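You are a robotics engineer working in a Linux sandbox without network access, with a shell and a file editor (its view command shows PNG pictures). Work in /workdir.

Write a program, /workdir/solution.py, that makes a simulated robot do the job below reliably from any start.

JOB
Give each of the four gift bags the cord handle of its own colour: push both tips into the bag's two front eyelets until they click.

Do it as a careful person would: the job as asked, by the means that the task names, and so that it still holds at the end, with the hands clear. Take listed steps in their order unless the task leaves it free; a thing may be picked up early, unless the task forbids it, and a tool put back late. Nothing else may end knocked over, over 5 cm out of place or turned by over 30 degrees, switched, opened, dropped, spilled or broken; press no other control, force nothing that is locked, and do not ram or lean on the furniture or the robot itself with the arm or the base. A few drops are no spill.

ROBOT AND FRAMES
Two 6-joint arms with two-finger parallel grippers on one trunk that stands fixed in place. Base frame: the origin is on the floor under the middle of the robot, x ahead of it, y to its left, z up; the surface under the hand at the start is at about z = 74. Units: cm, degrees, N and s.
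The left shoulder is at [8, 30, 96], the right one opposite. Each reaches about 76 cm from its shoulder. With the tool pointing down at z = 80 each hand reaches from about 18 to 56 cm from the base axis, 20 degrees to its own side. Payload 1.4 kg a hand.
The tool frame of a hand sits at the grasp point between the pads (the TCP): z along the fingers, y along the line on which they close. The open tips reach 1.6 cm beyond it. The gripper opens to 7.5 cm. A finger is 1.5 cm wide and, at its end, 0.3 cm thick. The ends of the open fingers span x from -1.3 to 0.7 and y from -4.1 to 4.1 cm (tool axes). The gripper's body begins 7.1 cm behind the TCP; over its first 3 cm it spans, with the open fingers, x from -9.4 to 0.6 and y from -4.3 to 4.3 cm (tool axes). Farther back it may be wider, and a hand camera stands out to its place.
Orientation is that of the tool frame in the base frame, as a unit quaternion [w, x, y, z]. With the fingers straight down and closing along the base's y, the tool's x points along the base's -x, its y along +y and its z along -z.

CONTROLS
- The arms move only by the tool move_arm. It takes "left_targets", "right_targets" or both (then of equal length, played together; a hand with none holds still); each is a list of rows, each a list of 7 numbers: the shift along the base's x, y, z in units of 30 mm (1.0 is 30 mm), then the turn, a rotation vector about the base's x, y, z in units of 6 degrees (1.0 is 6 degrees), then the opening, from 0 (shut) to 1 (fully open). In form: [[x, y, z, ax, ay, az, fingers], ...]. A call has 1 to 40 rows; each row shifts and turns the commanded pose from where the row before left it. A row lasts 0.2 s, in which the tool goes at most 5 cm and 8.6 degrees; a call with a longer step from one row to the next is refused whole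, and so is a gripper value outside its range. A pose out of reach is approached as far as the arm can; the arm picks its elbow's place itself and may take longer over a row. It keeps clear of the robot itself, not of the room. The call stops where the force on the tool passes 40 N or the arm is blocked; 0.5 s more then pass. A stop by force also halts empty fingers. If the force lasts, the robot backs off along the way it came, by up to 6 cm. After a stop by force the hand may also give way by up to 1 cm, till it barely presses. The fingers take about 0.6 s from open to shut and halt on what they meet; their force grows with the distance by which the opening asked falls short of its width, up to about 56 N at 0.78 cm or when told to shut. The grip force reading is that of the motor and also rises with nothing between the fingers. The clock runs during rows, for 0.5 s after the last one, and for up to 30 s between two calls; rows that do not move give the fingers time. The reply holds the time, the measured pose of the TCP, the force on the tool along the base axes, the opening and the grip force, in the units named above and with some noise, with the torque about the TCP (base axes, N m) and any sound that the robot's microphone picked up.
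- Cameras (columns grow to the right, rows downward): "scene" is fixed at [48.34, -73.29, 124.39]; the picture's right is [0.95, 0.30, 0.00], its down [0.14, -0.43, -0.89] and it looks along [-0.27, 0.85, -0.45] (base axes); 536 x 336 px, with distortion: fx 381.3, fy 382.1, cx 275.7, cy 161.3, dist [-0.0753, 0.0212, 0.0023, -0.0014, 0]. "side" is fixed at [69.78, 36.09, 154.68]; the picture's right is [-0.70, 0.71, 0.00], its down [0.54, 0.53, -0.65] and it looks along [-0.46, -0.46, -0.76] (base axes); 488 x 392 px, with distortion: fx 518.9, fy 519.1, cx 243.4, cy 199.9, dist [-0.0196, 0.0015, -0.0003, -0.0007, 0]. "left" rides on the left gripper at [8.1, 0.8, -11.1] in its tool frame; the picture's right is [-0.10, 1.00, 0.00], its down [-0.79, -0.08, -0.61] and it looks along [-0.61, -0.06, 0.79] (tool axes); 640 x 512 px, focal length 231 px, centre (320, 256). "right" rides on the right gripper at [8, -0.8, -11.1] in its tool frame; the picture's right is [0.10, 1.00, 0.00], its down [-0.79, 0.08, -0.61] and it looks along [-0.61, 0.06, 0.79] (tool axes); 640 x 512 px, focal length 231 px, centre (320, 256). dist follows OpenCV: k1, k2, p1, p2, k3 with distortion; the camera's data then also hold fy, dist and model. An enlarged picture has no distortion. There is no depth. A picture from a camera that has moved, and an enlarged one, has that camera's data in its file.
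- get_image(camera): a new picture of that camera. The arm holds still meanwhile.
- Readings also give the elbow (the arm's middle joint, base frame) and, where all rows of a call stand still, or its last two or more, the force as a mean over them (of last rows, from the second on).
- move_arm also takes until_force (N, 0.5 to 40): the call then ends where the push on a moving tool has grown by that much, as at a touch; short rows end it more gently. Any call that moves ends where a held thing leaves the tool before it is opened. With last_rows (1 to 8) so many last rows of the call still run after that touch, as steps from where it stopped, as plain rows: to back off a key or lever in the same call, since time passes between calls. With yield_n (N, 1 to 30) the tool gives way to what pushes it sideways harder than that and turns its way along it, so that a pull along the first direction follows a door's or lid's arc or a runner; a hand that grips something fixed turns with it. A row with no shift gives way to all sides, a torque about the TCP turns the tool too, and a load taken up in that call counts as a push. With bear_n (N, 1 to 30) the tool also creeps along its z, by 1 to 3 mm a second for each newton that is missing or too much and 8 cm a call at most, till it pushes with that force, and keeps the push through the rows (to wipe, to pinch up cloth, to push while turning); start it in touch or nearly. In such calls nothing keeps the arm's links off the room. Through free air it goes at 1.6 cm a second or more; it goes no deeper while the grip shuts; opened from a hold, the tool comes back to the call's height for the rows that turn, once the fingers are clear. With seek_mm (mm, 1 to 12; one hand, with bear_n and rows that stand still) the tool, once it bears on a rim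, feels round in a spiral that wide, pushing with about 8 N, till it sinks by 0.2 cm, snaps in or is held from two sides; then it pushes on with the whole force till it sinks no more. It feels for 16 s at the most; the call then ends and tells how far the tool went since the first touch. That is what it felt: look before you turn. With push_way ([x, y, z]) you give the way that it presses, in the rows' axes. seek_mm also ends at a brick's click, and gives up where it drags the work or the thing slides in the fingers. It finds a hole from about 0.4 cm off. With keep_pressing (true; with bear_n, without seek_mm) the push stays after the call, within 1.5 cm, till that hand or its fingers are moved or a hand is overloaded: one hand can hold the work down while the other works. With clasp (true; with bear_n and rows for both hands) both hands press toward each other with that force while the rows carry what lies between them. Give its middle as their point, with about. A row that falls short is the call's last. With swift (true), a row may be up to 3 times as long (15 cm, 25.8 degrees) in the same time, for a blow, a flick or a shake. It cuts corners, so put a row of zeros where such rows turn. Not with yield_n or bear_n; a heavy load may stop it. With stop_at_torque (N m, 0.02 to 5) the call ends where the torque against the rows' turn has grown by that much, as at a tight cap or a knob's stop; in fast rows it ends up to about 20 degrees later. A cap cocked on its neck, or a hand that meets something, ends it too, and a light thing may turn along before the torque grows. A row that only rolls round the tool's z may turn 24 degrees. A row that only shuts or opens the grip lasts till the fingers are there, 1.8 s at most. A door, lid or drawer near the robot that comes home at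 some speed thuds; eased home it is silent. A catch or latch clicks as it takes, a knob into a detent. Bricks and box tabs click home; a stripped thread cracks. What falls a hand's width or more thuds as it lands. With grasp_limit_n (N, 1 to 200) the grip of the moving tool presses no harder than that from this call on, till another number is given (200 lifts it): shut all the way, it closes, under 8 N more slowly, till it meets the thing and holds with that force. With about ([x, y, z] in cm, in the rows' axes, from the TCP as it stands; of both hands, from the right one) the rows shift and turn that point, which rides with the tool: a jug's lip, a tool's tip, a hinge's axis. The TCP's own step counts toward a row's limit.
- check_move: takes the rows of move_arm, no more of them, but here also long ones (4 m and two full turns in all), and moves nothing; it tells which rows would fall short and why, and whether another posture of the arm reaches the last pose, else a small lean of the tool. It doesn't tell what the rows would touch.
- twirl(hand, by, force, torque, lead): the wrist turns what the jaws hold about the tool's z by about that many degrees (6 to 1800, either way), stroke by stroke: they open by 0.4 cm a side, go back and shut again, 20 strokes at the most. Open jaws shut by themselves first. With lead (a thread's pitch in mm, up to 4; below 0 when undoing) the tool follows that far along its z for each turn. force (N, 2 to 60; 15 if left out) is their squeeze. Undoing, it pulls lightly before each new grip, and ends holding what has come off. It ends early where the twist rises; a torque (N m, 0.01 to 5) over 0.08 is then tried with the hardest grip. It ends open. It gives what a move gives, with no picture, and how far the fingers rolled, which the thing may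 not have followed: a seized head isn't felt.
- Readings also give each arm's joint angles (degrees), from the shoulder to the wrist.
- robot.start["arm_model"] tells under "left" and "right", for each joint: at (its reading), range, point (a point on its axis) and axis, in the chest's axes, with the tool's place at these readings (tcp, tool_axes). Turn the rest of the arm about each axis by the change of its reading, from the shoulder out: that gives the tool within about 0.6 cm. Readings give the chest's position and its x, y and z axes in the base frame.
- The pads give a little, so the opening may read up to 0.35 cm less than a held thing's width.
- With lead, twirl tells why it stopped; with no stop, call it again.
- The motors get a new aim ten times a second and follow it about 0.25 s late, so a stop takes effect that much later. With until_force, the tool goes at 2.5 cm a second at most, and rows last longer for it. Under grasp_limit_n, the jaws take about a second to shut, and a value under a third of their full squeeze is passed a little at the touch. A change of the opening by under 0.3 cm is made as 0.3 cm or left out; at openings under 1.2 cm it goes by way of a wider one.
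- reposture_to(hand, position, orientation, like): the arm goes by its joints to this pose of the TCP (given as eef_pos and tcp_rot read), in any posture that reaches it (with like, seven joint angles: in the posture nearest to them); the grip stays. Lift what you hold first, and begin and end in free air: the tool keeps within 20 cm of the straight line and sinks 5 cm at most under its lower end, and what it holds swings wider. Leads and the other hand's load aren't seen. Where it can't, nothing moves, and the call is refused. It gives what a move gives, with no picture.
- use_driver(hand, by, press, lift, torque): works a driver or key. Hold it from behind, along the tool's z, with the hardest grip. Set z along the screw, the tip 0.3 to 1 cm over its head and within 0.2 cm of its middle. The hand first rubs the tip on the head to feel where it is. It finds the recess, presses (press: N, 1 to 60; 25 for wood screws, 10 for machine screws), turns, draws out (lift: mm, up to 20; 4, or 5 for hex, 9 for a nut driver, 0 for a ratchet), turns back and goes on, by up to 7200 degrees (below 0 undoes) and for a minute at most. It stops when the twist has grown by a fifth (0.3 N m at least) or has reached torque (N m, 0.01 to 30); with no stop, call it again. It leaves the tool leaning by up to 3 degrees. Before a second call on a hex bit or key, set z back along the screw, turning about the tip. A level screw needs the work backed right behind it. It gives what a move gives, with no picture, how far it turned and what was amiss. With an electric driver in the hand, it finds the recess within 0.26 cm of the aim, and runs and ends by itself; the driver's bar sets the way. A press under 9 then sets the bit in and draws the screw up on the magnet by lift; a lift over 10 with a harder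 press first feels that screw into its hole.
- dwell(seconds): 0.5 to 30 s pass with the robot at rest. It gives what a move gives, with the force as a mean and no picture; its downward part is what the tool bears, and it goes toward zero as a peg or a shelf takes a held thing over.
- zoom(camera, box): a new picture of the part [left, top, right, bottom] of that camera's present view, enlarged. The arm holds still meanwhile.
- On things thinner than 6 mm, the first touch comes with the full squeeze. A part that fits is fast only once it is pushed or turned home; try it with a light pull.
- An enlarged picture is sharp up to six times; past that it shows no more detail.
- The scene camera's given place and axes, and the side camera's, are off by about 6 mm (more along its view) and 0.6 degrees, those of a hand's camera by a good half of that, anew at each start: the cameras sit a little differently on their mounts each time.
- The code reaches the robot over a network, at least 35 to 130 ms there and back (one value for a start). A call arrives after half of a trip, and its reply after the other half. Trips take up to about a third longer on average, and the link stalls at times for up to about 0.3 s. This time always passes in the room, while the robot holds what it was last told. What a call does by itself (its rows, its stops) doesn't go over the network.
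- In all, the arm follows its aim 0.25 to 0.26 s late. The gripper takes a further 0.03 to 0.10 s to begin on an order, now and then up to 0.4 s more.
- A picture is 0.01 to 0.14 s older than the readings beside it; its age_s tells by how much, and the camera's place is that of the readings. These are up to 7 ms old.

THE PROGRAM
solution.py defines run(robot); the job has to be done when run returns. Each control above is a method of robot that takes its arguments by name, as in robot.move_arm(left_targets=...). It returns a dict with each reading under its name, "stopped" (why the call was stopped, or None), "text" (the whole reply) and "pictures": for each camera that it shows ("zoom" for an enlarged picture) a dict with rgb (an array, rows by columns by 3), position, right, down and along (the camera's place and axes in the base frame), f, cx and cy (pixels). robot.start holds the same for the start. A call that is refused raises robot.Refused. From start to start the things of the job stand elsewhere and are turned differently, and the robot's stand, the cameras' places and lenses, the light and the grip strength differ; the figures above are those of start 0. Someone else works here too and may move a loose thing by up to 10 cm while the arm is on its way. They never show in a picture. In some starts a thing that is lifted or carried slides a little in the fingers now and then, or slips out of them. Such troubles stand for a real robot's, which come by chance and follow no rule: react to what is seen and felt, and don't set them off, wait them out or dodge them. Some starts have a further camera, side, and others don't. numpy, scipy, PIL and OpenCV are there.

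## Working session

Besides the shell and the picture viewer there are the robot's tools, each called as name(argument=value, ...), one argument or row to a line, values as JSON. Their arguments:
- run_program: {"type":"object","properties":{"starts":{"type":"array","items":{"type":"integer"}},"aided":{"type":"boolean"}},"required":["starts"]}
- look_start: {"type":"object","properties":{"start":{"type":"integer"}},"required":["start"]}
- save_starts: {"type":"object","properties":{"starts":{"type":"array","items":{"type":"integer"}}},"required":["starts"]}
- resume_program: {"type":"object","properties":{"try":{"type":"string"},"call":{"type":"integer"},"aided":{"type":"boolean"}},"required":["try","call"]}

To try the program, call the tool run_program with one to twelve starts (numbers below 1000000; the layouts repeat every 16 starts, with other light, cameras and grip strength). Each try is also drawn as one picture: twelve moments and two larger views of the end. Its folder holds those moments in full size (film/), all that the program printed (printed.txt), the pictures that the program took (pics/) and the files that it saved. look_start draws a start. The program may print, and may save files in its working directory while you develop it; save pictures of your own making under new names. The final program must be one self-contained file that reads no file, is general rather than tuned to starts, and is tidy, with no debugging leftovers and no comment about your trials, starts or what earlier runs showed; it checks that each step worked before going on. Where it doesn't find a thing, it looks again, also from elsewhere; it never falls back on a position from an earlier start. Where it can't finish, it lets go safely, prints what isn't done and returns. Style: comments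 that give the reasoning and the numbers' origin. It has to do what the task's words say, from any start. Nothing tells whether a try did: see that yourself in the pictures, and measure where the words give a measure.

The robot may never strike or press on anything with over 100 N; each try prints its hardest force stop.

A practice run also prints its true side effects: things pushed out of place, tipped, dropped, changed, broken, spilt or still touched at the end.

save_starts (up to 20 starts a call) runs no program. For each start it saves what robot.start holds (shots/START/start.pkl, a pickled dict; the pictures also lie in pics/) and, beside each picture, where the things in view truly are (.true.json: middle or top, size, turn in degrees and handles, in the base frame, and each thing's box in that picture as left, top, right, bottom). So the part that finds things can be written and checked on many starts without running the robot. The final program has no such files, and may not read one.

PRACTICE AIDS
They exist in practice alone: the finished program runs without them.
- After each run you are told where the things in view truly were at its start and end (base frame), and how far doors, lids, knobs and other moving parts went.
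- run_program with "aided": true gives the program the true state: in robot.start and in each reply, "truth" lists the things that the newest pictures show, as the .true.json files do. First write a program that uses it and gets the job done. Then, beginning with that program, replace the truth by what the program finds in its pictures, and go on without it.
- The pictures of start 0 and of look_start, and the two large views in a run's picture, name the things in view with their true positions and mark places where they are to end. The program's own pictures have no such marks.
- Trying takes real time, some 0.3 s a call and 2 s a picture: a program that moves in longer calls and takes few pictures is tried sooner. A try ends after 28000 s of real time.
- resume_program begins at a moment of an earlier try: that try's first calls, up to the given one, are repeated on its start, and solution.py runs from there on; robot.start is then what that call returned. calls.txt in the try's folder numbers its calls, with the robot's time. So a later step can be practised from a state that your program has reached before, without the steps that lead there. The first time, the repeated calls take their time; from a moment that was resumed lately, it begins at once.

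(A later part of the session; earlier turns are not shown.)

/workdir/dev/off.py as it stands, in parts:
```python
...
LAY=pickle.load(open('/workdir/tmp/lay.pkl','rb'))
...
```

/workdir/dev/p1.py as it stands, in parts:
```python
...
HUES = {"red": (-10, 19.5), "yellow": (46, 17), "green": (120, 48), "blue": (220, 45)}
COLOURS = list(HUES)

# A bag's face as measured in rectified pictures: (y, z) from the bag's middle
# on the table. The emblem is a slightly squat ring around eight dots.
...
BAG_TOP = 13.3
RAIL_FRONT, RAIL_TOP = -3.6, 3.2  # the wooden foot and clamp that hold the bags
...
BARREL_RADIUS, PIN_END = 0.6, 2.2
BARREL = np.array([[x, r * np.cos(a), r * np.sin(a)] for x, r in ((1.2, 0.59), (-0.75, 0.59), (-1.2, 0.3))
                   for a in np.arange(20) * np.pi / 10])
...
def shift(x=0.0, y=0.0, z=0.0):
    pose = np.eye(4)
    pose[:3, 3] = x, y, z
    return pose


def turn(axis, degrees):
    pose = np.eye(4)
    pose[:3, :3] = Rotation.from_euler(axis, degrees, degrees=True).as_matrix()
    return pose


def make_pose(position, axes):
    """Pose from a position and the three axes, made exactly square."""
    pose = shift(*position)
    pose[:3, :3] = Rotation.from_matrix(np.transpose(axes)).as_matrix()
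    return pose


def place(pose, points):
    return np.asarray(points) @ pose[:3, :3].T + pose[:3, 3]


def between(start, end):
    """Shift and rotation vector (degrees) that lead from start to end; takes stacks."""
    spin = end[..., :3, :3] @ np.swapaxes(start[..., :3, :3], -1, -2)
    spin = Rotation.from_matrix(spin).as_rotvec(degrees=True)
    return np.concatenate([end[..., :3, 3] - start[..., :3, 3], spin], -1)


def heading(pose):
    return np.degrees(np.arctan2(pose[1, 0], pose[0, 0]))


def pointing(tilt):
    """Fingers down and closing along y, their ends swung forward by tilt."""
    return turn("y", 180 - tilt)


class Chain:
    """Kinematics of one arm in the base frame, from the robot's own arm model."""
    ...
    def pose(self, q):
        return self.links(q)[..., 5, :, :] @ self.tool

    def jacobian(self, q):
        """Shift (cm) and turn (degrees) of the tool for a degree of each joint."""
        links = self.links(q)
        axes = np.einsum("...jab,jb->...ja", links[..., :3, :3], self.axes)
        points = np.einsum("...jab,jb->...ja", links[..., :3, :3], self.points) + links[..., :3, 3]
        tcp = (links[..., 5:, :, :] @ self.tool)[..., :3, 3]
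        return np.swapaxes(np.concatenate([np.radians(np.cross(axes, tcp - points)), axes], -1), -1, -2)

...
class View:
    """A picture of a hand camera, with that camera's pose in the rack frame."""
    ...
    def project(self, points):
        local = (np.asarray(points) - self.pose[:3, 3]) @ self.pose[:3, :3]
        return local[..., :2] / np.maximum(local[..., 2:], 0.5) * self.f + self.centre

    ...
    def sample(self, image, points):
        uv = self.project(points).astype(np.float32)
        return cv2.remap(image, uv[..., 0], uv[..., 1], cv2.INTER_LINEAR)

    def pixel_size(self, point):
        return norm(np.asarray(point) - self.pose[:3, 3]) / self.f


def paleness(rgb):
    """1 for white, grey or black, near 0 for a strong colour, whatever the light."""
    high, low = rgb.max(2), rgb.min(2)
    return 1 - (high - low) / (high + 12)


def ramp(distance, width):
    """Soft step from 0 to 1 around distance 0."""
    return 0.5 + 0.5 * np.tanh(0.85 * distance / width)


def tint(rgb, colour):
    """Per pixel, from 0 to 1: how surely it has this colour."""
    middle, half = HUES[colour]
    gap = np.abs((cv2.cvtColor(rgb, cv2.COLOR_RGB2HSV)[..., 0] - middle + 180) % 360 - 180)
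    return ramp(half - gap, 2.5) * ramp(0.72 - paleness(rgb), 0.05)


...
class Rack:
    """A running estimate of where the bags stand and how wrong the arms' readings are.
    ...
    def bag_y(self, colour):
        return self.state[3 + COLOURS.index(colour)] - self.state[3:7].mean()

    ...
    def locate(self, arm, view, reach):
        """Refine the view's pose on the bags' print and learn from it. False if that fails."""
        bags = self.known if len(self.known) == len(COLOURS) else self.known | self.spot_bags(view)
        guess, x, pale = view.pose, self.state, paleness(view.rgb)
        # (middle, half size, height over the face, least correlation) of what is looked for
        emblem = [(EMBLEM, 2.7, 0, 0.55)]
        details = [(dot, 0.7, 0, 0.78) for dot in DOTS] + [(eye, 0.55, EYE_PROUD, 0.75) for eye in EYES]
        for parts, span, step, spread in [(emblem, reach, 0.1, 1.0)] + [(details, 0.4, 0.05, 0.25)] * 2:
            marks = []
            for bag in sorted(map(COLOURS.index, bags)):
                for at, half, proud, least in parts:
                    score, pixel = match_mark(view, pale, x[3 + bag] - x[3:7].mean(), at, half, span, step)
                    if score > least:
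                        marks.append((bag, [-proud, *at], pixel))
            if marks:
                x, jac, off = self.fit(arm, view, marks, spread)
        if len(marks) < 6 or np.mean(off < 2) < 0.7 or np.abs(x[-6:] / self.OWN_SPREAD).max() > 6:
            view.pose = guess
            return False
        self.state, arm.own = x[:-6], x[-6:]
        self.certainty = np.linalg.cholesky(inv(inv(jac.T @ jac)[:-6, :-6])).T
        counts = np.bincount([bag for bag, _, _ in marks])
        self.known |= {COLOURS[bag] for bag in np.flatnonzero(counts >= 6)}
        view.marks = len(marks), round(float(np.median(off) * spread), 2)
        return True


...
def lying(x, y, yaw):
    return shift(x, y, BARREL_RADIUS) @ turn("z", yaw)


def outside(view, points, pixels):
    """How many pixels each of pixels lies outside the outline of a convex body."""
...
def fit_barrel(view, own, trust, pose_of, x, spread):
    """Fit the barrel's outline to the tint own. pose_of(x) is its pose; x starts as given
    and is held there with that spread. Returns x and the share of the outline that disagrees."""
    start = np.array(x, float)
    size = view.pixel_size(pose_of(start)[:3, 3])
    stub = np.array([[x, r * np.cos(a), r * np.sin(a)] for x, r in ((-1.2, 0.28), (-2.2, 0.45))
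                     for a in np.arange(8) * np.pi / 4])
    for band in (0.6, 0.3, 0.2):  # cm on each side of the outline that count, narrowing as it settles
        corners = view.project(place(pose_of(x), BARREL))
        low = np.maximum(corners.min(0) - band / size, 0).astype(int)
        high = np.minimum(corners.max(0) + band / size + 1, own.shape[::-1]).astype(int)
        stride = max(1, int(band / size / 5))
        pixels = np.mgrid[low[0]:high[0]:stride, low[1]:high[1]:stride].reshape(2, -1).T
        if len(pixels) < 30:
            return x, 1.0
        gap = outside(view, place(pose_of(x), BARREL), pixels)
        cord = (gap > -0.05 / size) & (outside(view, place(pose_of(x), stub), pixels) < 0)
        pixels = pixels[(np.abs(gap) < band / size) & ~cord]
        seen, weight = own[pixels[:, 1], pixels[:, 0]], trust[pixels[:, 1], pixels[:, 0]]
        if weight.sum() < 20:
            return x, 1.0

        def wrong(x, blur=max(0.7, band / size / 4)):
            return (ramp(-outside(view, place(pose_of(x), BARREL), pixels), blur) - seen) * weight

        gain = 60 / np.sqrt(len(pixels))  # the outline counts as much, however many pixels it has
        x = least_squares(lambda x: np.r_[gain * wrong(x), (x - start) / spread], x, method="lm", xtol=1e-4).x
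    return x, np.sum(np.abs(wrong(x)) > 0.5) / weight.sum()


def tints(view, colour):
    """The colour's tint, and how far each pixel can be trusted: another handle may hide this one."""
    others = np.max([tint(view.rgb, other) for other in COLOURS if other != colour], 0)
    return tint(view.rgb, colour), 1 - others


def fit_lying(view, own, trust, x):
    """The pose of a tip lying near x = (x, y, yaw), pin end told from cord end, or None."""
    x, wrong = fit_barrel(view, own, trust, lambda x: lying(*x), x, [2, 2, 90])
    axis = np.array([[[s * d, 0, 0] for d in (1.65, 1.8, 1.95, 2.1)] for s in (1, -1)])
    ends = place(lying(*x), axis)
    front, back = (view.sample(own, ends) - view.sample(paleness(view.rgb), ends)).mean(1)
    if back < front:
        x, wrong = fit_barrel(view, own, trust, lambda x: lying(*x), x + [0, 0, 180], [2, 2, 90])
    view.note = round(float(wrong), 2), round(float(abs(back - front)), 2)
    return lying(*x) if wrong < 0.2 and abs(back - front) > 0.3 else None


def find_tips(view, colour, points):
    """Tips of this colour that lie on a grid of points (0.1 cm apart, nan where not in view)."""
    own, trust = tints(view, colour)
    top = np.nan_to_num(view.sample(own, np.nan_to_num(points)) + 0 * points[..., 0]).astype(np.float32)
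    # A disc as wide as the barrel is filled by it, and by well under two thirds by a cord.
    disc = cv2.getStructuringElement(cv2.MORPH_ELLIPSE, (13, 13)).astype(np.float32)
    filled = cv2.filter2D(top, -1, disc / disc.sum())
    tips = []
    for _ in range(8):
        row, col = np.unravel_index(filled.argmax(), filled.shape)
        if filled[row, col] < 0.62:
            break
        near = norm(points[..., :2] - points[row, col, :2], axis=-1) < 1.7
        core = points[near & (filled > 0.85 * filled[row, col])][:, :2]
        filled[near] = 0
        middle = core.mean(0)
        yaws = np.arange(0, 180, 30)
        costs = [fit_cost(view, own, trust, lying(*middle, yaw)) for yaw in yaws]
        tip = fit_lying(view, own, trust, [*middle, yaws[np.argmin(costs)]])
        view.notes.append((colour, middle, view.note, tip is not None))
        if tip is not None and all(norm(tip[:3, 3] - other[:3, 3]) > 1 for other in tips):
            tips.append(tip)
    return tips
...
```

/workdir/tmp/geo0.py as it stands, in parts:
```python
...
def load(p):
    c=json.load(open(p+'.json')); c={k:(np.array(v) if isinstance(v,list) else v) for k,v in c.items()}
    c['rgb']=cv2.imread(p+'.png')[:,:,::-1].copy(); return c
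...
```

```bash
cd /workdir && python3 - <<'E'
s=open('dev/p1.py').read()
a=s.index('def tints(view, colour):')
s=s[:a]+'''def tints(view, colour):
    """The colour's tint, and how far each pixel can be trusted: another handle may hide this one."""
    own = tint(view.rgb, colour)
    if colour == "yellow":  # so much brighter than table and fingers that it bleeds a pixel into them
        own = cv2.erode(own, np.ones((3, 3)))
    others = np.max([tint(view.rgb, other) for other in COLOURS if other != colour], 0)
    return own, 1 - cv2.morphologyEx(others, cv2.MORPH_OPEN, np.ones((3, 3)))


def find_tips(view, colour, points, inside):
    """Tips of this colour among a grid of points, 0.1 cm apart at the height of a lying tip's axis."""
    own, trust = tints(view, colour)
    marked = own - paleness(view.rgb)  # high on the cord, low on the pale pin

    def along(tip, xs, image, y=0):
        return view.sample(image, place(tip, [[[x, y, 0] for x in xs]])).mean()

    def fills(tip):
        xs = np.linspace(-1, 1, 7)
        return 2 * along(tip, xs, own) - along(tip, xs, own, 1) - along(tip, xs, own, -1)

    def forward(tip):
        xs = np.linspace(1.6, 2.1, 4)
        return along(tip, -xs, marked) - along(tip, xs, marked)

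    # A disc as wide as the barrel is filled by it, and by well under two thirds by a cord.
    disc = cv2.getStructuringElement(cv2.MORPH_ELLIPSE, (13, 13)).astype(np.float32)
    filled = cv2.filter2D(view.sample(own, points), -1, disc / disc.sum()) * inside
    tips = []
    for _ in range(8):
        peak = np.unravel_index(filled.argmax(), filled.shape)
        if filled[peak] < 0.6:
            break
        near = norm(points - points[peak], axis=-1) < 1.8
        middle = points[near & (filled > 0.85 * filled[peak])].mean(0)[:2]
        filled[near] = 0
        x = np.r_[middle, max(range(0, 180, 20), key=lambda yaw: fills(lying(*middle, yaw)))]
        for _ in range(2):
            x[2] += 180 * (forward(lying(*x)) < 0)
            x, wrong = fit_barrel(view, own, trust, lambda x: lying(*x), x, [2, 2, 90])
        tip = lying(*x)
        view.notes.append((colour, x, round(float(wrong), 2), round(float(forward(tip)), 2)))
        if wrong < 0.25 and forward(tip) > 0.7 and all(norm(tip[:3, 3] - t[:3, 3]) > 1 for t in tips):
            tips.append(tip)
    return tips
'''
open('dev/p1.py','w').write(s)
E
cat > tmp/tips.py <<'E'
import sys; sys.path.insert(0,'/workdir/dev')
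from off import *
D=pickle.load(open('tmp/views.pkl','rb'))
x,y=np.meshgrid(np.arange(-28,RAIL_FRONT,.1),np.arange(-42,42,.1)); G=np.stack([x,y,0*x+.6],-1)
E={};t0=time.time();n=0;msg=[]
for s,st,_,out in D:
    fx,cy,T=LAY[s]
    tips={c:[lying(x-fx,y-cy,yaw)@shift(-0.55) for y,x,yaw in T[c]] for c in T}
    for k,v in enumerate(out):
        v.rgb=v.rgb.astype(np.float32); v.notes=[]
        def vis(P,m=0):
            uv=v.project(P); d=P-v.pose[:3,3]
            return (uv[...,0]>m)&(uv[...,0]<640-m)&(uv[...,1]>m)&(uv[...,1]<212-m)&(norm(d[...,:2],axis=-1)<-d[...,2]*1.2)
        kind=['rack','rack','table','table','hover','zoom','hover','zoom'][k%8]
        if kind=='zoom':
            c=['yellow','red','blue','green'][(k//8)*2+(k%8-5)//2]; t=tips[c][0 if k>8 else 1]
            own,trust=tints(v,c)
            for name,sd in (('z0',.001),('z.2',.2),('zfree',2)):
                x,w=fit_barrel(v,own,trust,lambda x:shift(z=x[3])@lying(*x[:3]),[t[0,3]+.2,t[1,3]+.2,heading(t)+4,0],[2,2,20,sd])
                d=inv(t)@lying(*x[:3]); E.setdefault((name,c),[]).append([d[0,3],d[1,3],heading(d),x[3],w])
        if kind not in('table',): continue
        for c in T:
            F=find_tips(v,c,G,vis(G)); N=[a[1:] for a in v.notes if a[0]==c]
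            for t in tips[c]:
                e=[f for f in F if norm(f[:3,3]-t[:3,3])<1.5]
                if e:
                    d=inv(t)@e[0]; a=min(N,key=lambda a:norm(a[0][:2]-t[:2,3])); E.setdefault((kind,c),[]).append([d[0,3],d[1,3],heading(d),*a[1:]])
                    if abs(heading(d))>12 or norm(d[:2,3])>.45: msg.append(('off',s,k,c,d[:2,3],round(heading(d)),v.project(t[:3,3])))
                elif vis(place(t,[[-2.2,0,0],[2.2,0,0],[0,.7,0],[0,-.7,0]]),3).all(): msg.append(('miss',s,k,c,t[:2,3],[a for a in N if norm(a[0][:2]-t[:2,3])<1.5][:1]))
            for f in F:
                if min(norm(f[:3,3]-t[:3,3]) for t in tips[c])>1.5: msg.append(('false',s,k,c,[a for a in N if norm(a[0][:2]-f[:2,3])<.1][:1]))
print(len(msg))
for m in msg[:15]: print(*m)
for k in sorted(E): e=np.array(E[k]); print(k,len(e),np.median(e,0),np.std(e,0))
E
python3 tmp/tips.py 2>&1 | cut -c1-200
```

```text
7
miss 1 2 green [-8.05  4.76] [(array([-8.1 ,  4.76, -5.87]), 0.08, 0.69)]
miss 1 10 red [ -6.9  -12.27] [(array([ -6.81, -12.3 , 335.44]), 0.01, 0.7)]
miss 7 2 green [-6.7   6.42] [(array([ -6.68,   6.38, 336.1 ]), 0.01, 0.69)]
miss 11 2 green [-8.43  7.37] [(array([-8.45,  7.3 , 15.5 ]), 0.06, 0.55)]
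miss 11 2 green [-9.63 12.17] [(array([-9.67, 12.13, 14.87]), 0.07, 0.42)]
miss 11 10 green [-8.43  7.37] [(array([-8.42,  7.3 , 14.  ]), 0.01, 0.19)]
miss 11 10 green [-9.63 12.17] [(array([-9.69, 12.12, 15.53]), 0.0, 0.54)]
('table', 'blue') 46 [ 0.01  0.06 -0.06  0.    1.39] [0.04 0.05 0.56 0.01 0.18]
('table', 'green') 45 [ 0.   -0.01  0.6   0.03  0.94] [0.04 0.05 1.   0.04 0.12]
('table', 'red') 64 [0.03 0.02 0.14 0.03 1.21] [0.03 0.04 0.97 0.05 0.2 ]
('table', 'yellow') 50 [ 0.02 -0.    0.39  0.02  1.47] [0.05 0.06 0.77 0.03 0.1 ]
('z.2', 'blue') 10 [ 0.09  0.    0.17 -0.14  0.02] [0.11 0.06 0.2  0.07 0.01]
('z.2', 'green') 10 [-0.13  0.02  0.19  0.09  0.02] [0.02 0.05 0.21 0.03 0.01]
('z.2', 'red') 10 [-0.3   0.02 -0.02  0.23  0.01] [0.26 0.04 0.88 0.18 0.03]
('z.2', 'yellow') 10 [-0.32  0.03  0.33  0.02  0.  ] [0.24 0.05 0.69 0.24 0.08]
('z0', 'blue') 10 [-0.17 -0.01  0.19 -0.    0.02] [0.13 0.06 0.18 0.   0.02]
('z0', 'green') 10 [0.01 0.03 0.11 0.   0.02] [0.05 0.05 0.25 0.   0.01]
('z0', 'red') 10 [ 0.   -0.01  0.01  0.    0.02] [0.06 0.05 0.64 0.   0.03]
('z0', 'yellow') 10 [-0.27  0.03  0.27  0.    0.  ] [0.18 0.05 0.59 0.   0.05]
('zfree', 'blue') 10 [ 0.12  0.    0.17 -0.15  0.02] [0.11 0.06 0.2  0.08 0.01]
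('zfree', 'green') 10 [-0.14  0.02  0.19  0.1   0.02] [0.03 0.06 0.21 0.04 0.01]
('zfree', 'red') 10 [-0.32  0.02 -0.03  0.24  0.01] [0.3  0.04 0.97 0.2  0.03]
('zfree', 'yellow') 10 [-0.3   0.03  0.6   0.02  0.  ] [2.3  0.16 0.92 2.12 0.08]
```

```bash
cd /workdir && python3 - <<'E'
import sys; sys.path.insert(0,'/workdir/dev')
from off import *
D={d[0]:d for d in pickle.load(open('tmp/views.pkl','rb'))}
rows=[]
for s,k,c,p in((11,10,'green',(-11,9)),(11,2,'green',(-11,9)),(7,2,'green',(-8,4)),(1,10,'red',(-8,-10))):
    v=D[s][3][k]; v.rgb=v.rgb.astype(np.float32); u=v.project([*p,.6]).astype(int); sl=(slice(max(0,u[1]-50),max(0,u[1]-50)+100),slice(u[0]-60,u[0]+60))
    own,tr=tints(v,c)
    rows.append(np.vstack([v.rgb[sl]*1.5,np.dstack([own[sl],paleness(v.rgb)[sl]*0,1-tr[sl]])*255,np.dstack([paleness(v.rgb)[sl]]*3)*255]))
cv2.imwrite('tmp/a.png',cv2.resize(np.hstack(rows).clip(0,255).astype(np.uint8)[:,:,::-1],None,fx=3,fy=3,interpolation=cv2.INTER_NEAREST))
E
```

```text
(no output)
```

View /workdir/tmp/a.png

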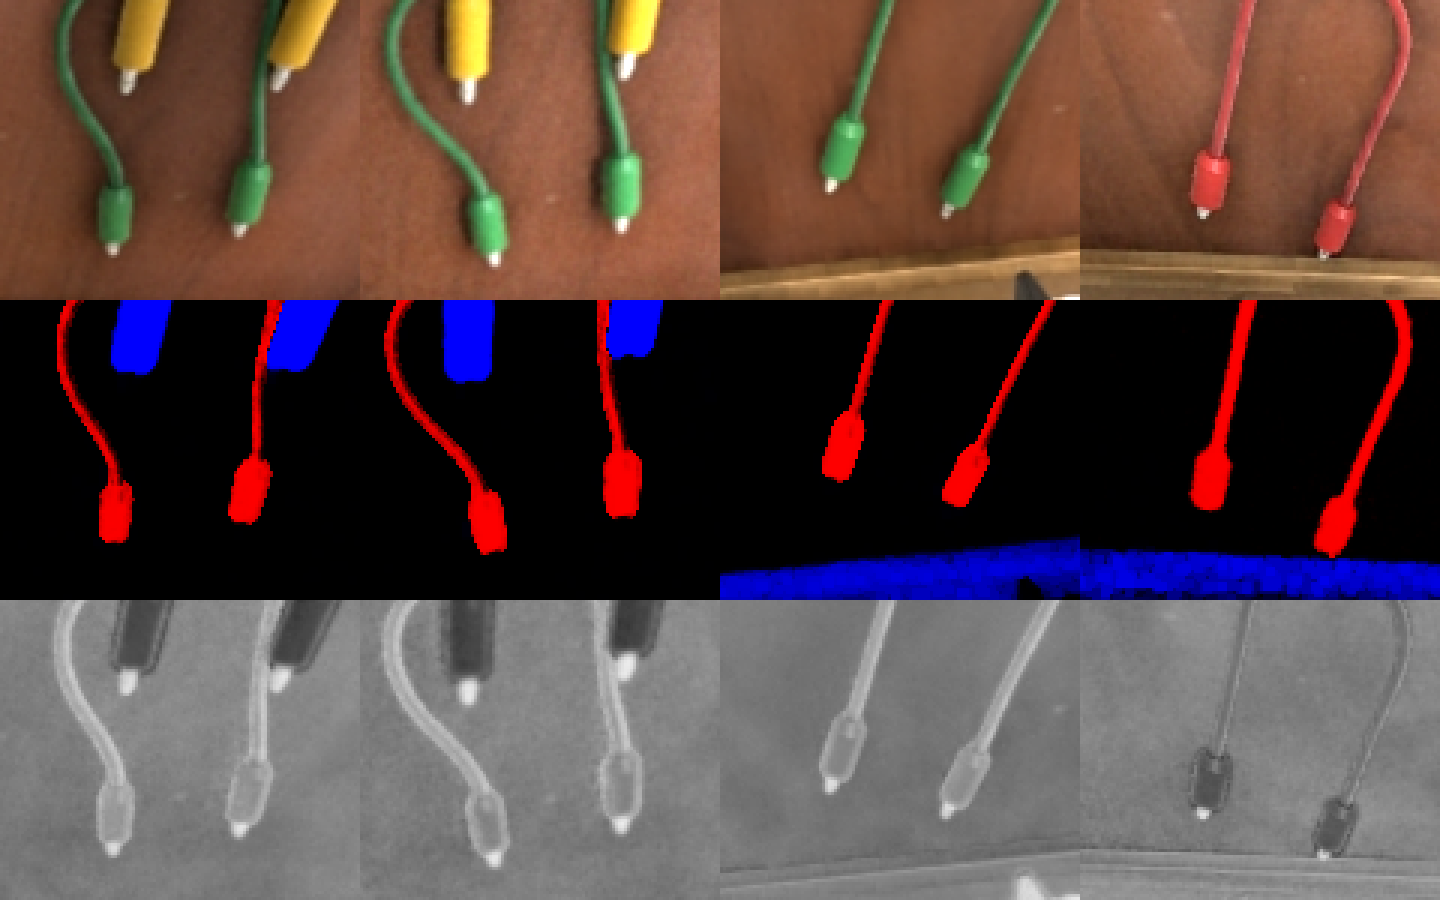

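```bash
cd /workdir && python3 - <<'E'
s=open('dev/p1.py').read()
s=s.replace("ramp(0.72 - paleness(rgb), 0.05)","ramp(0.76 - paleness(rgb), 0.05)")
s=s.replace("    marked = own - paleness(view.rgb)  # high on the cord, low on the pale pin","    marked = cv2.dilate(own, np.ones((3, 3))) - paleness(view.rgb)  # high on the cord, low on the pin")
s=s.replace("xs = np.linspace(1.6, 2.1, 4)","xs = np.linspace(1.8, 2.4, 4)")
s=s.replace("forward(tip) > 0.7","forward(tip) > 0.4")
s=s.replace("        view.notes.append((colour, x, round(float(wrong), 2), round(float(forward(tip)), 2)))\n","        NOTE('cand', colour, x, round(float(wrong), 2), round(float(forward(tip)), 2))\n")
s=s.replace("        view.marks = len(marks), round(float(np.median(off) * spread), 2)\n","        NOTE('marks', len(marks), round(float(np.median(off) * spread), 2), arm.own)\n")
s=s.replace('''    start = np.array(x, float)
    size = view.pixel_size(pose_of(start)[:3, 3])
''','''    x = start = np.r_[x, 0.0]  # the last number is how many pixels the tint bleeds outward
    size = view.pixel_size(pose_of(x[:-1])[:3, 3])
''')
s=s.replace("view.project(place(pose_of(x), BARREL))","view.project(place(pose_of(x[:-1]), BARREL))")
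s=s.replace("place(pose_of(x), BARREL)","place(pose_of(x[:-1]), BARREL)").replace("place(pose_of(x), stub)","place(pose_of(x[:-1]), stub)")
s=s.replace("ramp(-outside(view, place(pose_of(x[:-1]), BARREL), pixels), blur)","ramp(x[-1] - outside(view, place(pose_of(x[:-1]), BARREL), pixels), blur)")
s=s.replace("(x - start) / spread], x, method","(x - start) / np.r_[spread, 0.5]], x, method")
s=s.replace("return x, 1.0","return x[:-1], 1.0").replace("    return x, np.sum(np.abs(wrong(x))","    NOTE('bleed', round(x[-1], 2))\n    return x[:-1], np.sum(np.abs(wrong(x))")
s=s.replace("COLOURS = list(HUES)\n","COLOURS = list(HUES)\nNOTE = lambda *a: None\n")
s+='''

def find_fingers(view):
    """Pixels of the two open fingertips in an enlarged picture with a pale background."""
    grey = view.rgb.mean(2).astype(np.uint8)
    _, parts = cv2.connectedComponents(cv2.threshold(grey, 0, 1, cv2.THRESH_BINARY_INV + cv2.THRESH_OTSU)[1])
    ends = []
    for half in np.array_split(np.arange(parts.shape[1]), 2):
        finger = np.bincount(parts[-1, half], weights=parts[-1, half] > 0).argmax()  # it enters from below
        rows, cols = np.nonzero(parts == finger)
        ends.append([cols[rows < rows.min() + 8].mean(), rows.min() - 0.5])
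    return np.array(ends)


# ------------------------------------------------------------------ arms

class Trouble(Exception):
    """A step did not work; the hand lets go safely and the job looks again."""


# The corners of the open fingertips that the hand camera sees (tool frame).
FINGERTIPS = np.array([[0.53, -3.92, 1.61], [0.53, 3.92, 1.61]])
# Outline of the half-open gripper from the task text, and the camera on its stalk.
HAND = np.array([[x, side * y, z] for side in (-1, 1) for x, y, z in np.r_[
    np.linspace((-0.5, 1.5, 1.6), (-9.4, 4.3, -7.1), 8), [(-9.4, 4.3, -10.1), (0.6, 4.3, -7.1), (10, 2.5, -10)]]])


def pose_reading(reply, hand):
    w, x, y, z = reply[hand + "_tcp_rot"]
    return make_pose(reply[hand + "_eef_pos"], Rotation.from_quat([x, y, z, w]).as_matrix().T)


class Arm:
    """One arm, moved in the rack frame with its soft, sticky joints allowed for."""
    # Measured with small steps and pushes, shoulder to wrist: the degrees that a joint
    # stays behind its aim, those that it hangs to one side, and its stiffness in N m/rad.
    FRICTION = np.array([0.4, 1.05, 0.85, 1.05, 0.65, 0.85])
    SAG = np.array([-0.2, 0.2, 0.15, 0.05, -0.25, -0.15])
    STIFFNESS = np.array([80, 80, 80, 10, 10, 10])

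    def __init__(self, robot, rack, hand):
        self.robot, self.rack, self.hand = robot, rack, hand
        self.side = 1 if hand == "left" else -1
        self.slot = slice(7, 13) if hand == "left" else slice(13, 19)
        self.chain = Chain(robot.start, hand)
        picture = robot.start["pictures"][hand]
        camera = make_pose(picture["position"], [picture["right"], picture["down"], picture["along"]])
        self.mount = inv(pose_reading(robot.start, hand)) @ camera
        self.focal = picture["f"]
        self.size = np.array(np.shape(picture["rgb"])[1::-1])
        self.friction, self.sag = self.FRICTION.copy(), self.SAG.copy()
        self.own, self.opening, self.located, self.parked, self.clicked = np.zeros(6), 1.0, False, False, False
        self.read(robot.start)
        self.aim = self.q

    def read(self, reply):
        angles = np.array(reply[self.hand + "_joint angles"])[self.chain.used]
        self.q = self.chain.solve(pose_reading(reply, self.hand), angles)[0]  # finer than the angles read
        self.width = reply[self.hand + "_gripper_width"]
        self.force = np.array(reply[self.hand + "_wrist_force"])
        self.clicked |= any(sound in reply["text"].partition("heard")[2] for sound in ("snap", "click"))

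    def offsets(self):
        return self.rack.state[self.slot] + self.own

    def pose(self):
        return inv(self.rack.frame()) @ self.chain.pose(self.q + self.offsets())

    def solve(self, goal):
        """Joint readings at which the tool is truly at goal, and how far that falls short."""
        q, miss = self.chain.solve(self.rack.frame() @ goal, self.chain.zero)
        return q - self.offsets(), miss

    def strain(self, goals):
        """0 for poses in easy reach, over 1 for those too near a joint's end or a straight elbow."""
        q, miss = self.solve(goals)
        room = np.minimum(q - self.chain.low - [0, 0, 15, 0, 0, 0], self.chain.high - q).min(-1)
        return miss / 2 + np.maximum(0, 15 - room) / 10

    def play(self, rows):
        for first in range(0, len(rows), 40):
            reply = self.robot.move_arm(**{self.hand + "_targets": [
                [*map(float, row), self.opening] for row in rows[first:first + 40]]})
            self.read(reply)
            if reply["stopped"]:
                self.aim = self.q  # the robot goes on from where it stopped
                raise Trouble(f"the {self.hand} arm was stopped: {reply['stopped']}")

    def drive(self, aim, step):
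        """Ease the command to these joint angles: the TCP in a line, its turn as the joints give it."""
        def path(shares):
            poses = self.chain.pose(self.aim + np.outer(shares, aim - self.aim))
            poses[:, :3, 3] = poses[0, :3, 3] + np.outer(shares, poses[-1, :3, 3] - poses[0, :3, 3])
            return between(poses[:-1], poses[1:])

        tenths = path(np.linspace(0, 1, 11))
        rows = 10 * max(norm(tenths[:, :3], axis=1).max() / step, norm(tenths[:, 3:], axis=1).max() / 8)
        steps = path((1 - np.cos(np.linspace(0, np.pi, int(rows * np.pi / 2) + 3))) / 2)
        self.parked = False
        self.play(np.r_[steps / [3, 3, 3, 6, 6, 6], np.zeros((1, 6))])
        self.aim = aim

    def move(self, goal, step=4.0, push=None):
        """Go to a pose. push = (N along the rack's x, point) also aims as far beyond it as that force needs."""
        q, miss = self.solve(goal)
        if miss > 1:
            raise Trouble(f"the {self.hand} arm can't reach")
        way = np.clip((q - self.q) / 0.12, -1, 1)
        aim = q + way * self.friction - self.sag
        if push:
            force, frame = self.rack.frame()[:3, 0] * push[0], self.rack.frame()[:3, :3]
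            jac = self.chain.jacobian(q)
            torque = np.degrees(jac[:3].T @ force) + jac[3:].T @ np.cross(frame @ (push[1] - goal[:3, 3]), force)
            aim += np.degrees(torque / 100 / self.STIFFNESS)
        self.drive(aim, step)
        short = q - self.q
        NOTE('move', self.hand, goal[:3, 3], between(self.pose(), goal), short, way, self.force)
        if push is None and np.abs(short).max() < 1.5 and goal[2, 3] > 2:
            # In free air what is left over tells how this joint's friction and sag differ.
            self.friction = np.clip(self.friction + 0.25 * short * way, 0.1, 2)
            self.sag -= 0.35 * short * np.abs(way)

    def grip(self, opening):
        self.opening = opening
        self.play(np.zeros((2, 6)))

    def park(self):
        if not self.parked:
            self.opening = 1.0
            self.move(inv(self.rack.frame()) @ shift(27, 38 * self.side, 101) @ pointing(0))
            self.parked = True

    def look(self):
        """A picture with its pose; view.located tells whether the bags' print confirmed that."""
        view = View(self.robot.get_image(camera=self.hand)["pictures"][self.hand], self.pose() @ self.mount)
        view.located = self.rack.locate(self, view, 1.5 if self.located else 4.5)
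        self.located |= view.located
        return view

    def zoom(self, point, half):
        """An enlarged picture of half cm around a point of the tool frame; its pose is in that frame."""
        local = place(inv(self.mount), point)
        size = np.array([1, 0.8]) * max(108, 2 * half * self.focal / local[2])  # 108 px give six times
        corner = np.clip(self.size / 2 + self.focal * local[:2] / local[2] - size / 2, 0, self.size - size)
        box = [int(value) for value in np.r_[corner, corner + size]]
        return View(self.robot.zoom(camera=self.hand, box=box)["pictures"]["zoom"], self.mount)

    def measure_mount(self):
        """Find how the camera sits on the hand from the open fingertips, seen against the wall."""
        for y, yaw, tilt in ((20, 0, 50), (10, -15, 55), (25, -10, 62)):
            self.move(inv(self.rack.frame()) @ shift(37, y * self.side, 100) @ turn("z", yaw * self.side) @ pointing(tilt))
            view = self.zoom([0, 0, 0], 5.6)
            ends = find_fingers(view)

            def misses(offset):
                view.pose = shift(*offset) @ self.mount
                return (view.project(FINGERTIPS) - ends).ravel()

            fit = least_squares(misses, np.zeros(3))
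            NOTE('mount', fit.x, fit.fun)
            if norm(fit.x) < 1.6 and np.abs(fit.fun).max() < 4:  # it is some millimetres off, not more
                self.mount = shift(*fit.x) @ self.mount
                return


# ------------------------------------------------------------------ the job

def holding(tilt, backward=False):
    """The tool's pose in the frame of a tip that it grips across the barrel.

    The fingertips' lowest corner is then just on the table, so the pads cover as
    much of the barrel as they can, and they end 0.5 cm short of its front.
    """
    lean = pointing(tilt)
    corner = place(lean, [0.53, 0, 1.61])
    return turn("z", 180 * backward) @ shift(*([-0.15, 0, -BARREL_RADIUS - 0.08] - corner)) @ lean


class Job:
    CORD = 21.0          # between the barrels
    HANG = 24.5          # from the held barrel down to the pin of the hanging one
    READY = 0.33         # opening that leaves 0.6 cm on each side of a barrel
    TILTS = (40, 35, 45)  # keep the gripper's body off the bag and the camera off the table
    GRID = np.stack(np.broadcast_arrays(*np.meshgrid(np.arange(-30, RAIL_FRONT, 0.1), np.arange(-48, 48, 0.1)),
                                        BARREL_RADIUS), -1)

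    def __init__(self, robot):
        self.rack = Rack()
        self.arms = [Arm(robot, self.rack, hand) for hand in ("left", "right")]
        self.tips = {colour: [] for colour in COLOURS}  # those lying on the table
        self.cover = {colour: np.zeros(self.GRID.shape[:2], bool) for colour in COLOURS}
        self.done = {colour: [] for colour in COLOURS}  # sides whose tip has clicked in

    def use(self, arm):
        for other in self.arms:
            if other is not arm:
                other.park()
        return arm

    # ---- looking

    def find_rack(self):
        for arm in self.arms:
            self.use(arm).measure_mount()
            for count, (y, yaw) in enumerate(((12, 0), (2, 0), (24, 0), (0, -20), (30, 20))):
                if count >= 2 and arm.located and len(self.rack.known) == len(COLOURS):
                    break
                arm.move(inv(self.rack.frame()) @ shift(36, y * arm.side, 94) @ turn("z", yaw * arm.side) @ pointing(30))
                arm.look()
            if arm.located and len(self.rack.known) == len(COLOURS):
                self.scan(13 * arm.side, arm)

    def scan(self, y, arm=None, x=-13):
        """Look down on the table around y and renew what is known of that part."""
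        goal = shift(x, y, 17.5) @ pointing(10)
        arm = arm or min(self.arms, key=lambda arm: arm.strain(goal) + 0.3 * arm.parked)
        self.use(arm).opening = 1.0
        arm.move(goal)
        view = arm.look()

        def in_view(points, margin):
            """Inside the picture, above the fingers in it, and seen steeply enough."""
            u, v = np.moveaxis(view.project(points), -1, 0)
            ray = points - view.pose[:3, 3]
            fingers = view.project(place(arm.pose(), FINGERTIPS))[:, 1].min()
            return ((u > margin) & (u < arm.size[0] - margin) & (v > margin) & (v < fingers)
                    & (norm(ray[..., :2], axis=-1) < -1.15 * ray[..., 2]))

        inside = in_view(self.GRID, 12)
        for colour in COLOURS:
            found = find_tips(view, colour, self.GRID, inside) if len(self.done[colour]) < 2 else []
            kept = [tip for tip in self.tips[colour] if not in_view(tip[:3, 3], 20)
                    and all(norm(tip[:3, 3] - new[:3, 3]) > 1.5 for new in found)]
            self.tips[colour] = (found + kept)[:2 - len(self.done[colour])]
            self.cover[colour][inside] = view.sample(tints(view, colour)[0], self.GRID)[inside] > 0.5
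        NOTE('scan', y, view.located, {c: [np.r_[t[:2, 3], heading(t)] for t in self.tips[c]] for c in COLOURS})

    def search(self, colour):
        """Look for the handle from more and more places until a tip of it is in view."""
        near = self.rack.bag_y(colour) if self.done[colour] else 0
        for x in (-13, -19):
            for y in sorted((-28, -14, 0, 14, 28), key=lambda y: abs(y - near)):
                if not self.tips[colour]:
                    self.scan(y, x=x)

    # ---- planning

    def crowding(self, points, colours):
        """Share of the points (last but one axis) that cords or tips of these colours lie on."""
        cover = np.any([self.cover[colour] for colour in colours], 0)
        cell = np.round((points - self.GRID[0, 0]) / 0.1).astype(int)
        return cover[cell[..., 1].clip(0, len(cover) - 1), cell[..., 0].clip(0, cover.shape[1] - 1)].mean(-1)

    def nearness(self, hands):
        """0 where the hand keeps 1 cm from rail, bags and fitted tips; 1 where it would touch."""
        x, y, z = np.moveaxis(HAND @ np.swapaxes(hands[..., :3, :3], -1, -2) + hands[..., None, :3, 3], -1, 0)
        gaps = [np.maximum(RAIL_FRONT - x, z - RAIL_TOP) + 0.5, np.maximum(-x, z - BAG_TOP)]
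        for colour in COLOURS:
            for side in self.done[colour]:
                _, eye_y, eye_z = self.rack.eyelet(colour, side)
                gaps.append(np.maximum(-2.5 - x, np.hypot(y - eye_y, z - eye_z) - 1.2))
        return np.maximum(0, 1 - np.min(gaps, 0).min(-1))

    def cost(self, arm, hands):
        return arm.strain(hands) + self.nearness(hands)

    def fitter(self, colour):
        """The arm that reaches this bag's eyelets best."""
        hands = np.array([shift(*self.rack.eyelet(colour, side)) @ shift(-1.2) @ holding(40) for side in (0, 1)])
        return min(self.arms, key=lambda arm: (arm.strain(hands).max().round(1), -arm.side * self.rack.bag_y(colour)))

    def best_grasp(self, colour):
        """(cost, tip, grip) of the easiest way for the bag's own arm to take a tip."""
        jaws = [[x, side * y, 0] for x in np.linspace(-1, 1, 9) for y in np.linspace(1, 1.7, 4) for side in (-1, 1)]
        options = [(tip, holding(tilt), 0.1 * rank + min(0.6, 3 * self.crowding(place(tip, jaws), COLOURS)))
                   for tip in self.tips[colour] for rank, tilt in enumerate(self.TILTS)]
        costs = self.cost(self.fitter(colour), np.array([tip @ grip for tip, grip, _ in options]))
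        return min(((cost + extra, tip, grip) for cost, (tip, grip, extra) in zip(costs, options)), key=lambda o: o[0])

    def best_landing(self, colour):
        """(cost, pose, first eyelet): a free place for the second tip while the first goes in."""
        options = [(lying(x, self.rack.bag_y(colour) + way * y, 0), int(way < 0), abs(x + 10) / 10 + abs(y - 4) / 15)
                   for x in (-8.5, -10, -11.5) for y in (0, 2, 3, 4, 5, 6, 7) for way in (-1, 1)]
        around = [[x, y, 0] for x in np.linspace(-4, 3, 29) for y in np.linspace(-2.2, 2.2, 19)]
        others = [other for other in COLOURS if other != colour]
        costs = self.cost(self.fitter(colour), np.array([tip @ holding(40) for tip, _, _ in options]))
        return min(((cost + extra + 8 * self.crowding(place(tip, around), others), tip, side)
                    for cost, (tip, side, extra) in zip(costs, options)), key=lambda o: o[0])

    # ---- handling

    def pick(self, arm, colour, tip, grip):
        """Take a lying tip; returns its pose in the tool frame."""
        self.use(arm).opening = self.READY
        arm.move(shift(z=4) @ tip @ grip)
        arm.look()
        view = arm.zoom(place(inv(arm.pose()), tip[:3, 3]), 4.5)
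        view.pose = arm.pose() @ arm.mount
        # From so low the bearing tells more of the hand's height than of the tip's distance.
        x, wrong = fit_barrel(view, *tints(view, colour), lambda x: tip @ shift(*x[:3]) @ turn("z", x[3]),
                              [0, 0, 0, 0], [0.15, 0.5, 0.2, 5])
        NOTE('hover', x, wrong)
        if wrong > 0.3 or norm(x[:3]) > 0.9:
            self.tips[colour] = []
            raise Trouble(f"the {colour} tip no longer lies where it was seen")
        goal = tip @ shift(*x[:3]) @ turn("z", x[3]) @ grip
        arm.move(shift(z=1.2) @ goal, 2)
        for _ in range(3):
            arm.move(goal, 1)
            if norm(between(arm.pose(), goal)[:2]) < 0.15:
                break
        held = inv(arm.pose()) @ goal @ inv(grip)
        arm.grip(0)
        NOTE('shut', arm.width)
        self.tips[colour] = [other for other in self.tips[colour] if other is not tip]
        self.check_grip(arm, colour)
        arm.move(shift(-0.5, 0, 4) @ arm.pose(), 2)
        # The fingers centre and straighten the barrel as they shut.
        lean = np.degrees(np.arctan2(-held[0, 0], held[2, 0]))
        return shift(held[0, 3], 0, held[2, 3]) @ turn("y", -90 - lean) @ turn("x", 180)

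    def check_grip(self, arm, colour):
        if not 0.8 < arm.width < 1.25:  # the pads give, so the 1.2 cm barrel reads about 1.05
            raise Trouble(f"the {arm.hand} hand doesn't hold the {colour} tip")

    def lay_other(self, arm, colour, held, landing):
        """Lift the handle until its other tip hangs, and lay that down with its pin toward the bags."""
        def carry(x, y, z, step):
            arm.move(shift(x, y, z) @ inv(held), step)
            self.check_grip(arm, colour)

        x, y = landing[:2, 3]
        above = x + PIN_END + 3  # the cord leaves the held tip backward and hangs 3 cm behind it
        carry(-7, arm.pose()[1, 3], self.HANG + 3, 3)
        self.tips[colour], self.cover[colour][:] = [], False
        carry(above, y, self.HANG + 3, 2)
        NOTE('snap', 'hang')
        carry(above, y, self.HANG, 1)
        NOTE('snap', 'touch')
        carry(above - 6, y, self.HANG - 6, 1)
        NOTE('snap', 'laid')

    def inspect(self, arm, colour, held):
        """Measure the held tip against the wall: before its own bag it would not stand out."""
        view = arm.zoom(held[:3, 3], 3.4)
        x, wrong = fit_barrel(view, *tints(view, colour), lambda x: held @ shift(*x[:3]) @ turn("yz", x[3:]),
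                              [0] * 5, [0.3, 0.1, 0.3, 8, 1.5])
        NOTE('held', x, wrong)
        if wrong > 0.3:
            raise Trouble(f"the {colour} tip has moved in the fingers")
        return held @ shift(*x[:3]) @ turn("yz", x[3:])

    def fit_tip(self, arm, colour, side, held):
        """Bring the held tip's pin to the eyelet by sight and push it in until it clicks."""
        def eyelet():
            return self.rack.eyelet(colour, side)

        def pin_at(depth, lean=np.eye(4)):
            return shift(*eyelet()) @ shift(depth) @ lean @ shift(-PIN_END) @ inv(held)

        def pin():
            return place(arm.pose() @ held, [PIN_END, 0, 0]) - eyelet()

        arm.move(shift(z=3.5) @ pin_at(-4, turn("y", -14)), 2)
        self.check_grip(arm, colour)
        held = self.inspect(arm, colour, held)
        for gap in (2, 1, 0.5, 0.4, 0.4, 0.4, 0.4):
            arm.move(pin_at(-gap), 2)
            self.check_grip(arm, colour)
            located = arm.look().located
            NOTE('servo', located, pin())
            if located and gap <= 0.5 and norm(pin()[1:]) < 0.08:
                break
        NOTE('snap', 'standoff')
        arm.clicked = False
        arm.move(pin_at(0.3), 1, (2, eyelet()))
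        NOTE('snap', 'contact', pin())
        for force, roll in ((8, 0), (14, 0), (14, 8), (14, -8), (17, 8), (17, -8), (20, 8), (20, -8), (22, 8), (22, -8)):
            arm.move(pin_at(1, turn("x", roll)), 2, (force, eyelet()))
            NOTE('snap', 'push', force, roll, pin(), arm.clicked)
            if arm.clicked:
                break
        if not arm.clicked:
            arm.move(pin_at(-2), 1)
            raise Trouble(f"the {colour} tip didn't click")
        self.done[colour].append(side)
        arm.move(pin_at(1), 2, (force, eyelet()))
        arm.move(pin_at(1), 2, (2, eyelet()))
        arm.grip(self.READY)
        arm.move(shift(-4, 0, 4) @ arm.pose(), 2)
        NOTE('snap', 'released')

    def next_step(self, colour):
        arm = self.fitter(colour)
        cost, tip, grip = self.best_grasp(colour)
        NOTE('grasp', colour, arm.hand, cost, tip[:2, 3])
        if self.done[colour]:
            side = 1 - self.done[colour][0]
            held = self.pick(arm, colour, tip, grip)
        else:
            cost, landing, side = self.best_landing(colour)
            NOTE('landing', cost, landing[:2, 3], side)
            held = self.pick(arm, colour, tip, grip)
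            self.lay_other(arm, colour, held, landing)
        self.fit_tip(arm, colour, side, held)
        if len(self.done[colour]) < 2:
            self.scan(self.rack.bag_y(colour), arm)
        else:
            self.cover[colour][:] = False

    def work(self):
        self.find_rack()
        for _ in range(8):
            todo = [colour for colour in COLOURS if len(self.done[colour]) < 2]
            for colour in todo:
                self.search(colour)
            colour = min(todo, key=lambda c: -10 if self.done[c] else self.best_grasp(c)[0] + self.best_landing(c)[0])
            self.next_step(colour)


def run(robot):
    job = Job(robot)
    job.work()
    for arm in job.arms:
        arm.park()
'''
open('dev/sol.py','w').write(s)
E
cat > dev/wrap.py <<'E'
"""dev wrapper: logs calls and notes, adds truth snapshots when aided"""
import sys,pickle,traceback,importlib
import numpy as np
sys.path.insert(0,'/workdir/dev')
np.set_printoptions(precision=2,suppress=True,linewidth=250)
import sol
class Spy:
    def __init__(s,robot): s.r=robot; s.start=robot.start; s.Refused=robot.Refused; s.n=0; s.log=[]; s.f=open('notes.txt','w'); s.aided='truth' in robot.start; s.clock=0
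    def __getattr__(s,name):
        def call(**k):
            r=getattr(s.r,name)(**k); s.n+=1; s.clock=r.get('clock',s.clock)
            extra=[l for l in r['text'].split('\n') if not l.startswith(('left','right','chest','clock','taken')) and 'times; it has' not in l and 'so far' not in l]
            if extra or r['stopped']: s.note('>>',extra,r['stopped'])
            s.last=r
            s.log.append((name,k,{a:b for a,b in r.items() if a!='pictures'}))
            return r
        return call
    def truth(s,r):
        t=r['truth']; t=t['things'] if isinstance(t,dict) else t
        return [(a['name'].split()[0],np.array(a['centre']),a.get('yaw',0)+90,a['tilt']) for a in t if a['name'].endswith('handle tip')]
    def note(s,*a):
        if a[0]=='snap' and s.aided:
            if a[1] in ('hang','touch','laid','released','standoff'): s.get_image(camera='scene')
            c=s.job.colour
            a=a+tuple(f'| {p-s.org} {y:.0f} {t:.0f}' for n,p,y,t in s.truth(s.last) if n==c)
        print(s.n,*[round(float(x),2) if isinstance(x,float) else x for x in a],file=s.f,flush=True)
def run(robot,body=None):
    spy=Spy(robot); sol.NOTE=spy.note
    if spy.aided:
        LAY=pickle.load(open('/workdir/tmp/lay.pkl','rb')); T=spy.truth(robot.start)
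        n=min(LAY,key=lambda n:sum(min(np.hypot(y-p[1],x-p[0]) for y,x,_ in LAY[n][2][c]) for c,p,_,_ in T))
        spy.org=np.array([LAY[n][0],LAY[n][1],74])
    init=sol.Job.__init__; step=sol.Job.next_step
    def i2(j,r): init(j,r); spy.job=j; j.colour=None
    def s2(j,c): j.colour=c; return step(j,c)
    sol.Job.__init__=i2; sol.Job.next_step=s2
    try: (body or sol.run)(spy)
    except Exception as e: spy.note('EXC',traceback.format_exc()[-700:]); print('EXC',repr(e))
    finally: sol.Job.__init__=init; sol.Job.next_step=step
    print('done',spy.job.done,'clock',spy.clock)
    pickle.dump(spy.log,open('log.pkl','wb'))
E
cat > solution.py <<'E'
import sys; sys.path.insert(0,'/workdir/dev')
from wrap import run
E
python3 -c "
import sys; sys.path.insert(0,'dev')
import numpy as np; np.set_printoptions(precision=2,suppress=True)
from sol import *
for t in (0,25,40): print(inv(holding(t))[:3,3])
held=inv(holding(40)); lean = np.degrees(np.arctan2(-held[0, 0], held[2, 0])); print(held, shift(held[0, 3], 0, held[2, 3]) @ turn('y', -90 - lean) @ turn('x', 180))
"
```

```text
[0.38 0.   0.93]
[0.11 0.   1.06]
[-0.02  0.    1.19]
[[-0.77 -0.   -0.64 -0.02]
 [ 0.    1.    0.    0.  ]
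 [ 0.64 -0.   -0.77  1.19]
 [ 0.    0.    0.    1.  ]] [[-0.77 -0.    0.64 -0.02]
 [ 0.   -1.   -0.    0.  ]
 [ 0.64 -0.    0.77  1.19]
 [ 0.    0.    0.    1.  ]]
```

```bash
cd /workdir && python3 - <<'E'
s=open('dev/sol.py').read()
s=s.replace('''        held = inv(arm.pose()) @ goal @ inv(grip)
''','''        held = inv(grip)  # the fingers centre and straighten the barrel as they shut
        held[[0, 2], 3] = (inv(arm.pose()) @ goal @ inv(grip))[[0, 2], 3]
''')
a=s.index("        # The fingers centre and straighten the barrel as they shut."); b=s.index("    def check_grip")
s=s[:a]+"        return held\n\n"+s[b:]
open('dev/sol.py','w').write(s)
E
```

```text
(no output)
```

run_program(
  starts=[0],
  aided=true,
)

```text
start 0: the program ran to its end; ended at 78 s after 55 calls; force stops 0; side effects: gift green handle right is still touched; picture: runs/014_start0/film.png
truly, at the start (base frame, cm): red cord handle middle [30.5, -12.9, 74.3]; red handle tip middle [36.1, -8.9, 74.6], turned -76.0 degrees; red handle tip middle [37.3, -13.7, 74.6], turned -76.0 degrees; yellow cord handle middle [27.4, 8.7, 74.3]; yellow handle tip middle [34.3, 8.7, 74.6], turned -111.0 degrees; yellow handle tip middle [32.5, 4.1, 74.6], turned -111.0 degrees; blue cord handle middle [33.6, -21.2, 74.3]; blue handle tip middle [40.4, -19.6, 74.6], turned -98.0 degrees; blue handle tip middle [39.7, -24.6, 74.6], turned -98.0 degrees; green cord handle middle [32.6, -1.6, 74.3]; green handle tip middle [38.0, 2.7, 74.6], turned -73.0 degrees; green handle tip middle [39.5, -2.1, 74.6], turned -73.0 degrees; bridge middle [39.5, 34.2, 74.6], turned -90.0 degrees; bridge middle [39.5, 39.8, 74.6], turned -90.0 degrees; feed plate middle [47.5, 26.5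, 75.3], turned 0.0 degrees; bearing block middle [37.3, 46.8, 75.3], turned -90.0 degrees
truly, at the end (base frame, cm): red cord handle middle [30.5, -12.9, 74.3]; red handle tip middle [36.1, -8.9, 74.6], turned -76.0 degrees; red handle tip middle [37.3, -13.7, 74.6], turned -76.0 degrees; yellow cord handle middle [27.4, 8.7, 74.3]; yellow handle tip middle [34.3, 8.7, 74.6], turned -111.0 degrees; yellow handle tip middle [32.5, 4.1, 74.6], turned -111.0 degrees; blue cord handle middle [33.6, -21.2, 74.3]; blue handle tip middle [40.4, -19.6, 74.6], turned -98.0 degrees; blue handle tip middle [39.7, -24.5, 74.6], turned -98.0 degrees; green cord handle middle [38.0, -26.3, 76.8]; green handle tip middle [38.5, -31.6, 74.6], turned 88.0 degrees; green handle tip middle [45.3, -25.3, 81.7], turned -88.0 degrees; bridge middle [39.5, 39.8, 74.6], turned -90.0 degrees; bridge middle [39.5, 34.2, 74.6], turned -90.0 degrees; feed plate middle [47.5, 26.5, 75.3], turned 0.0 degrees; side cheek middle [55.0, 35.0, 78.1], turned -90.0 degrees
EXC Trouble('the right arm was stopped: stopped in row 6 (right hand): the arm was blocked; the commanded pose is now the measured one')
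done {'red': [], 'yellow': [], 'green': [], 'blue': []} clock 77.8
```

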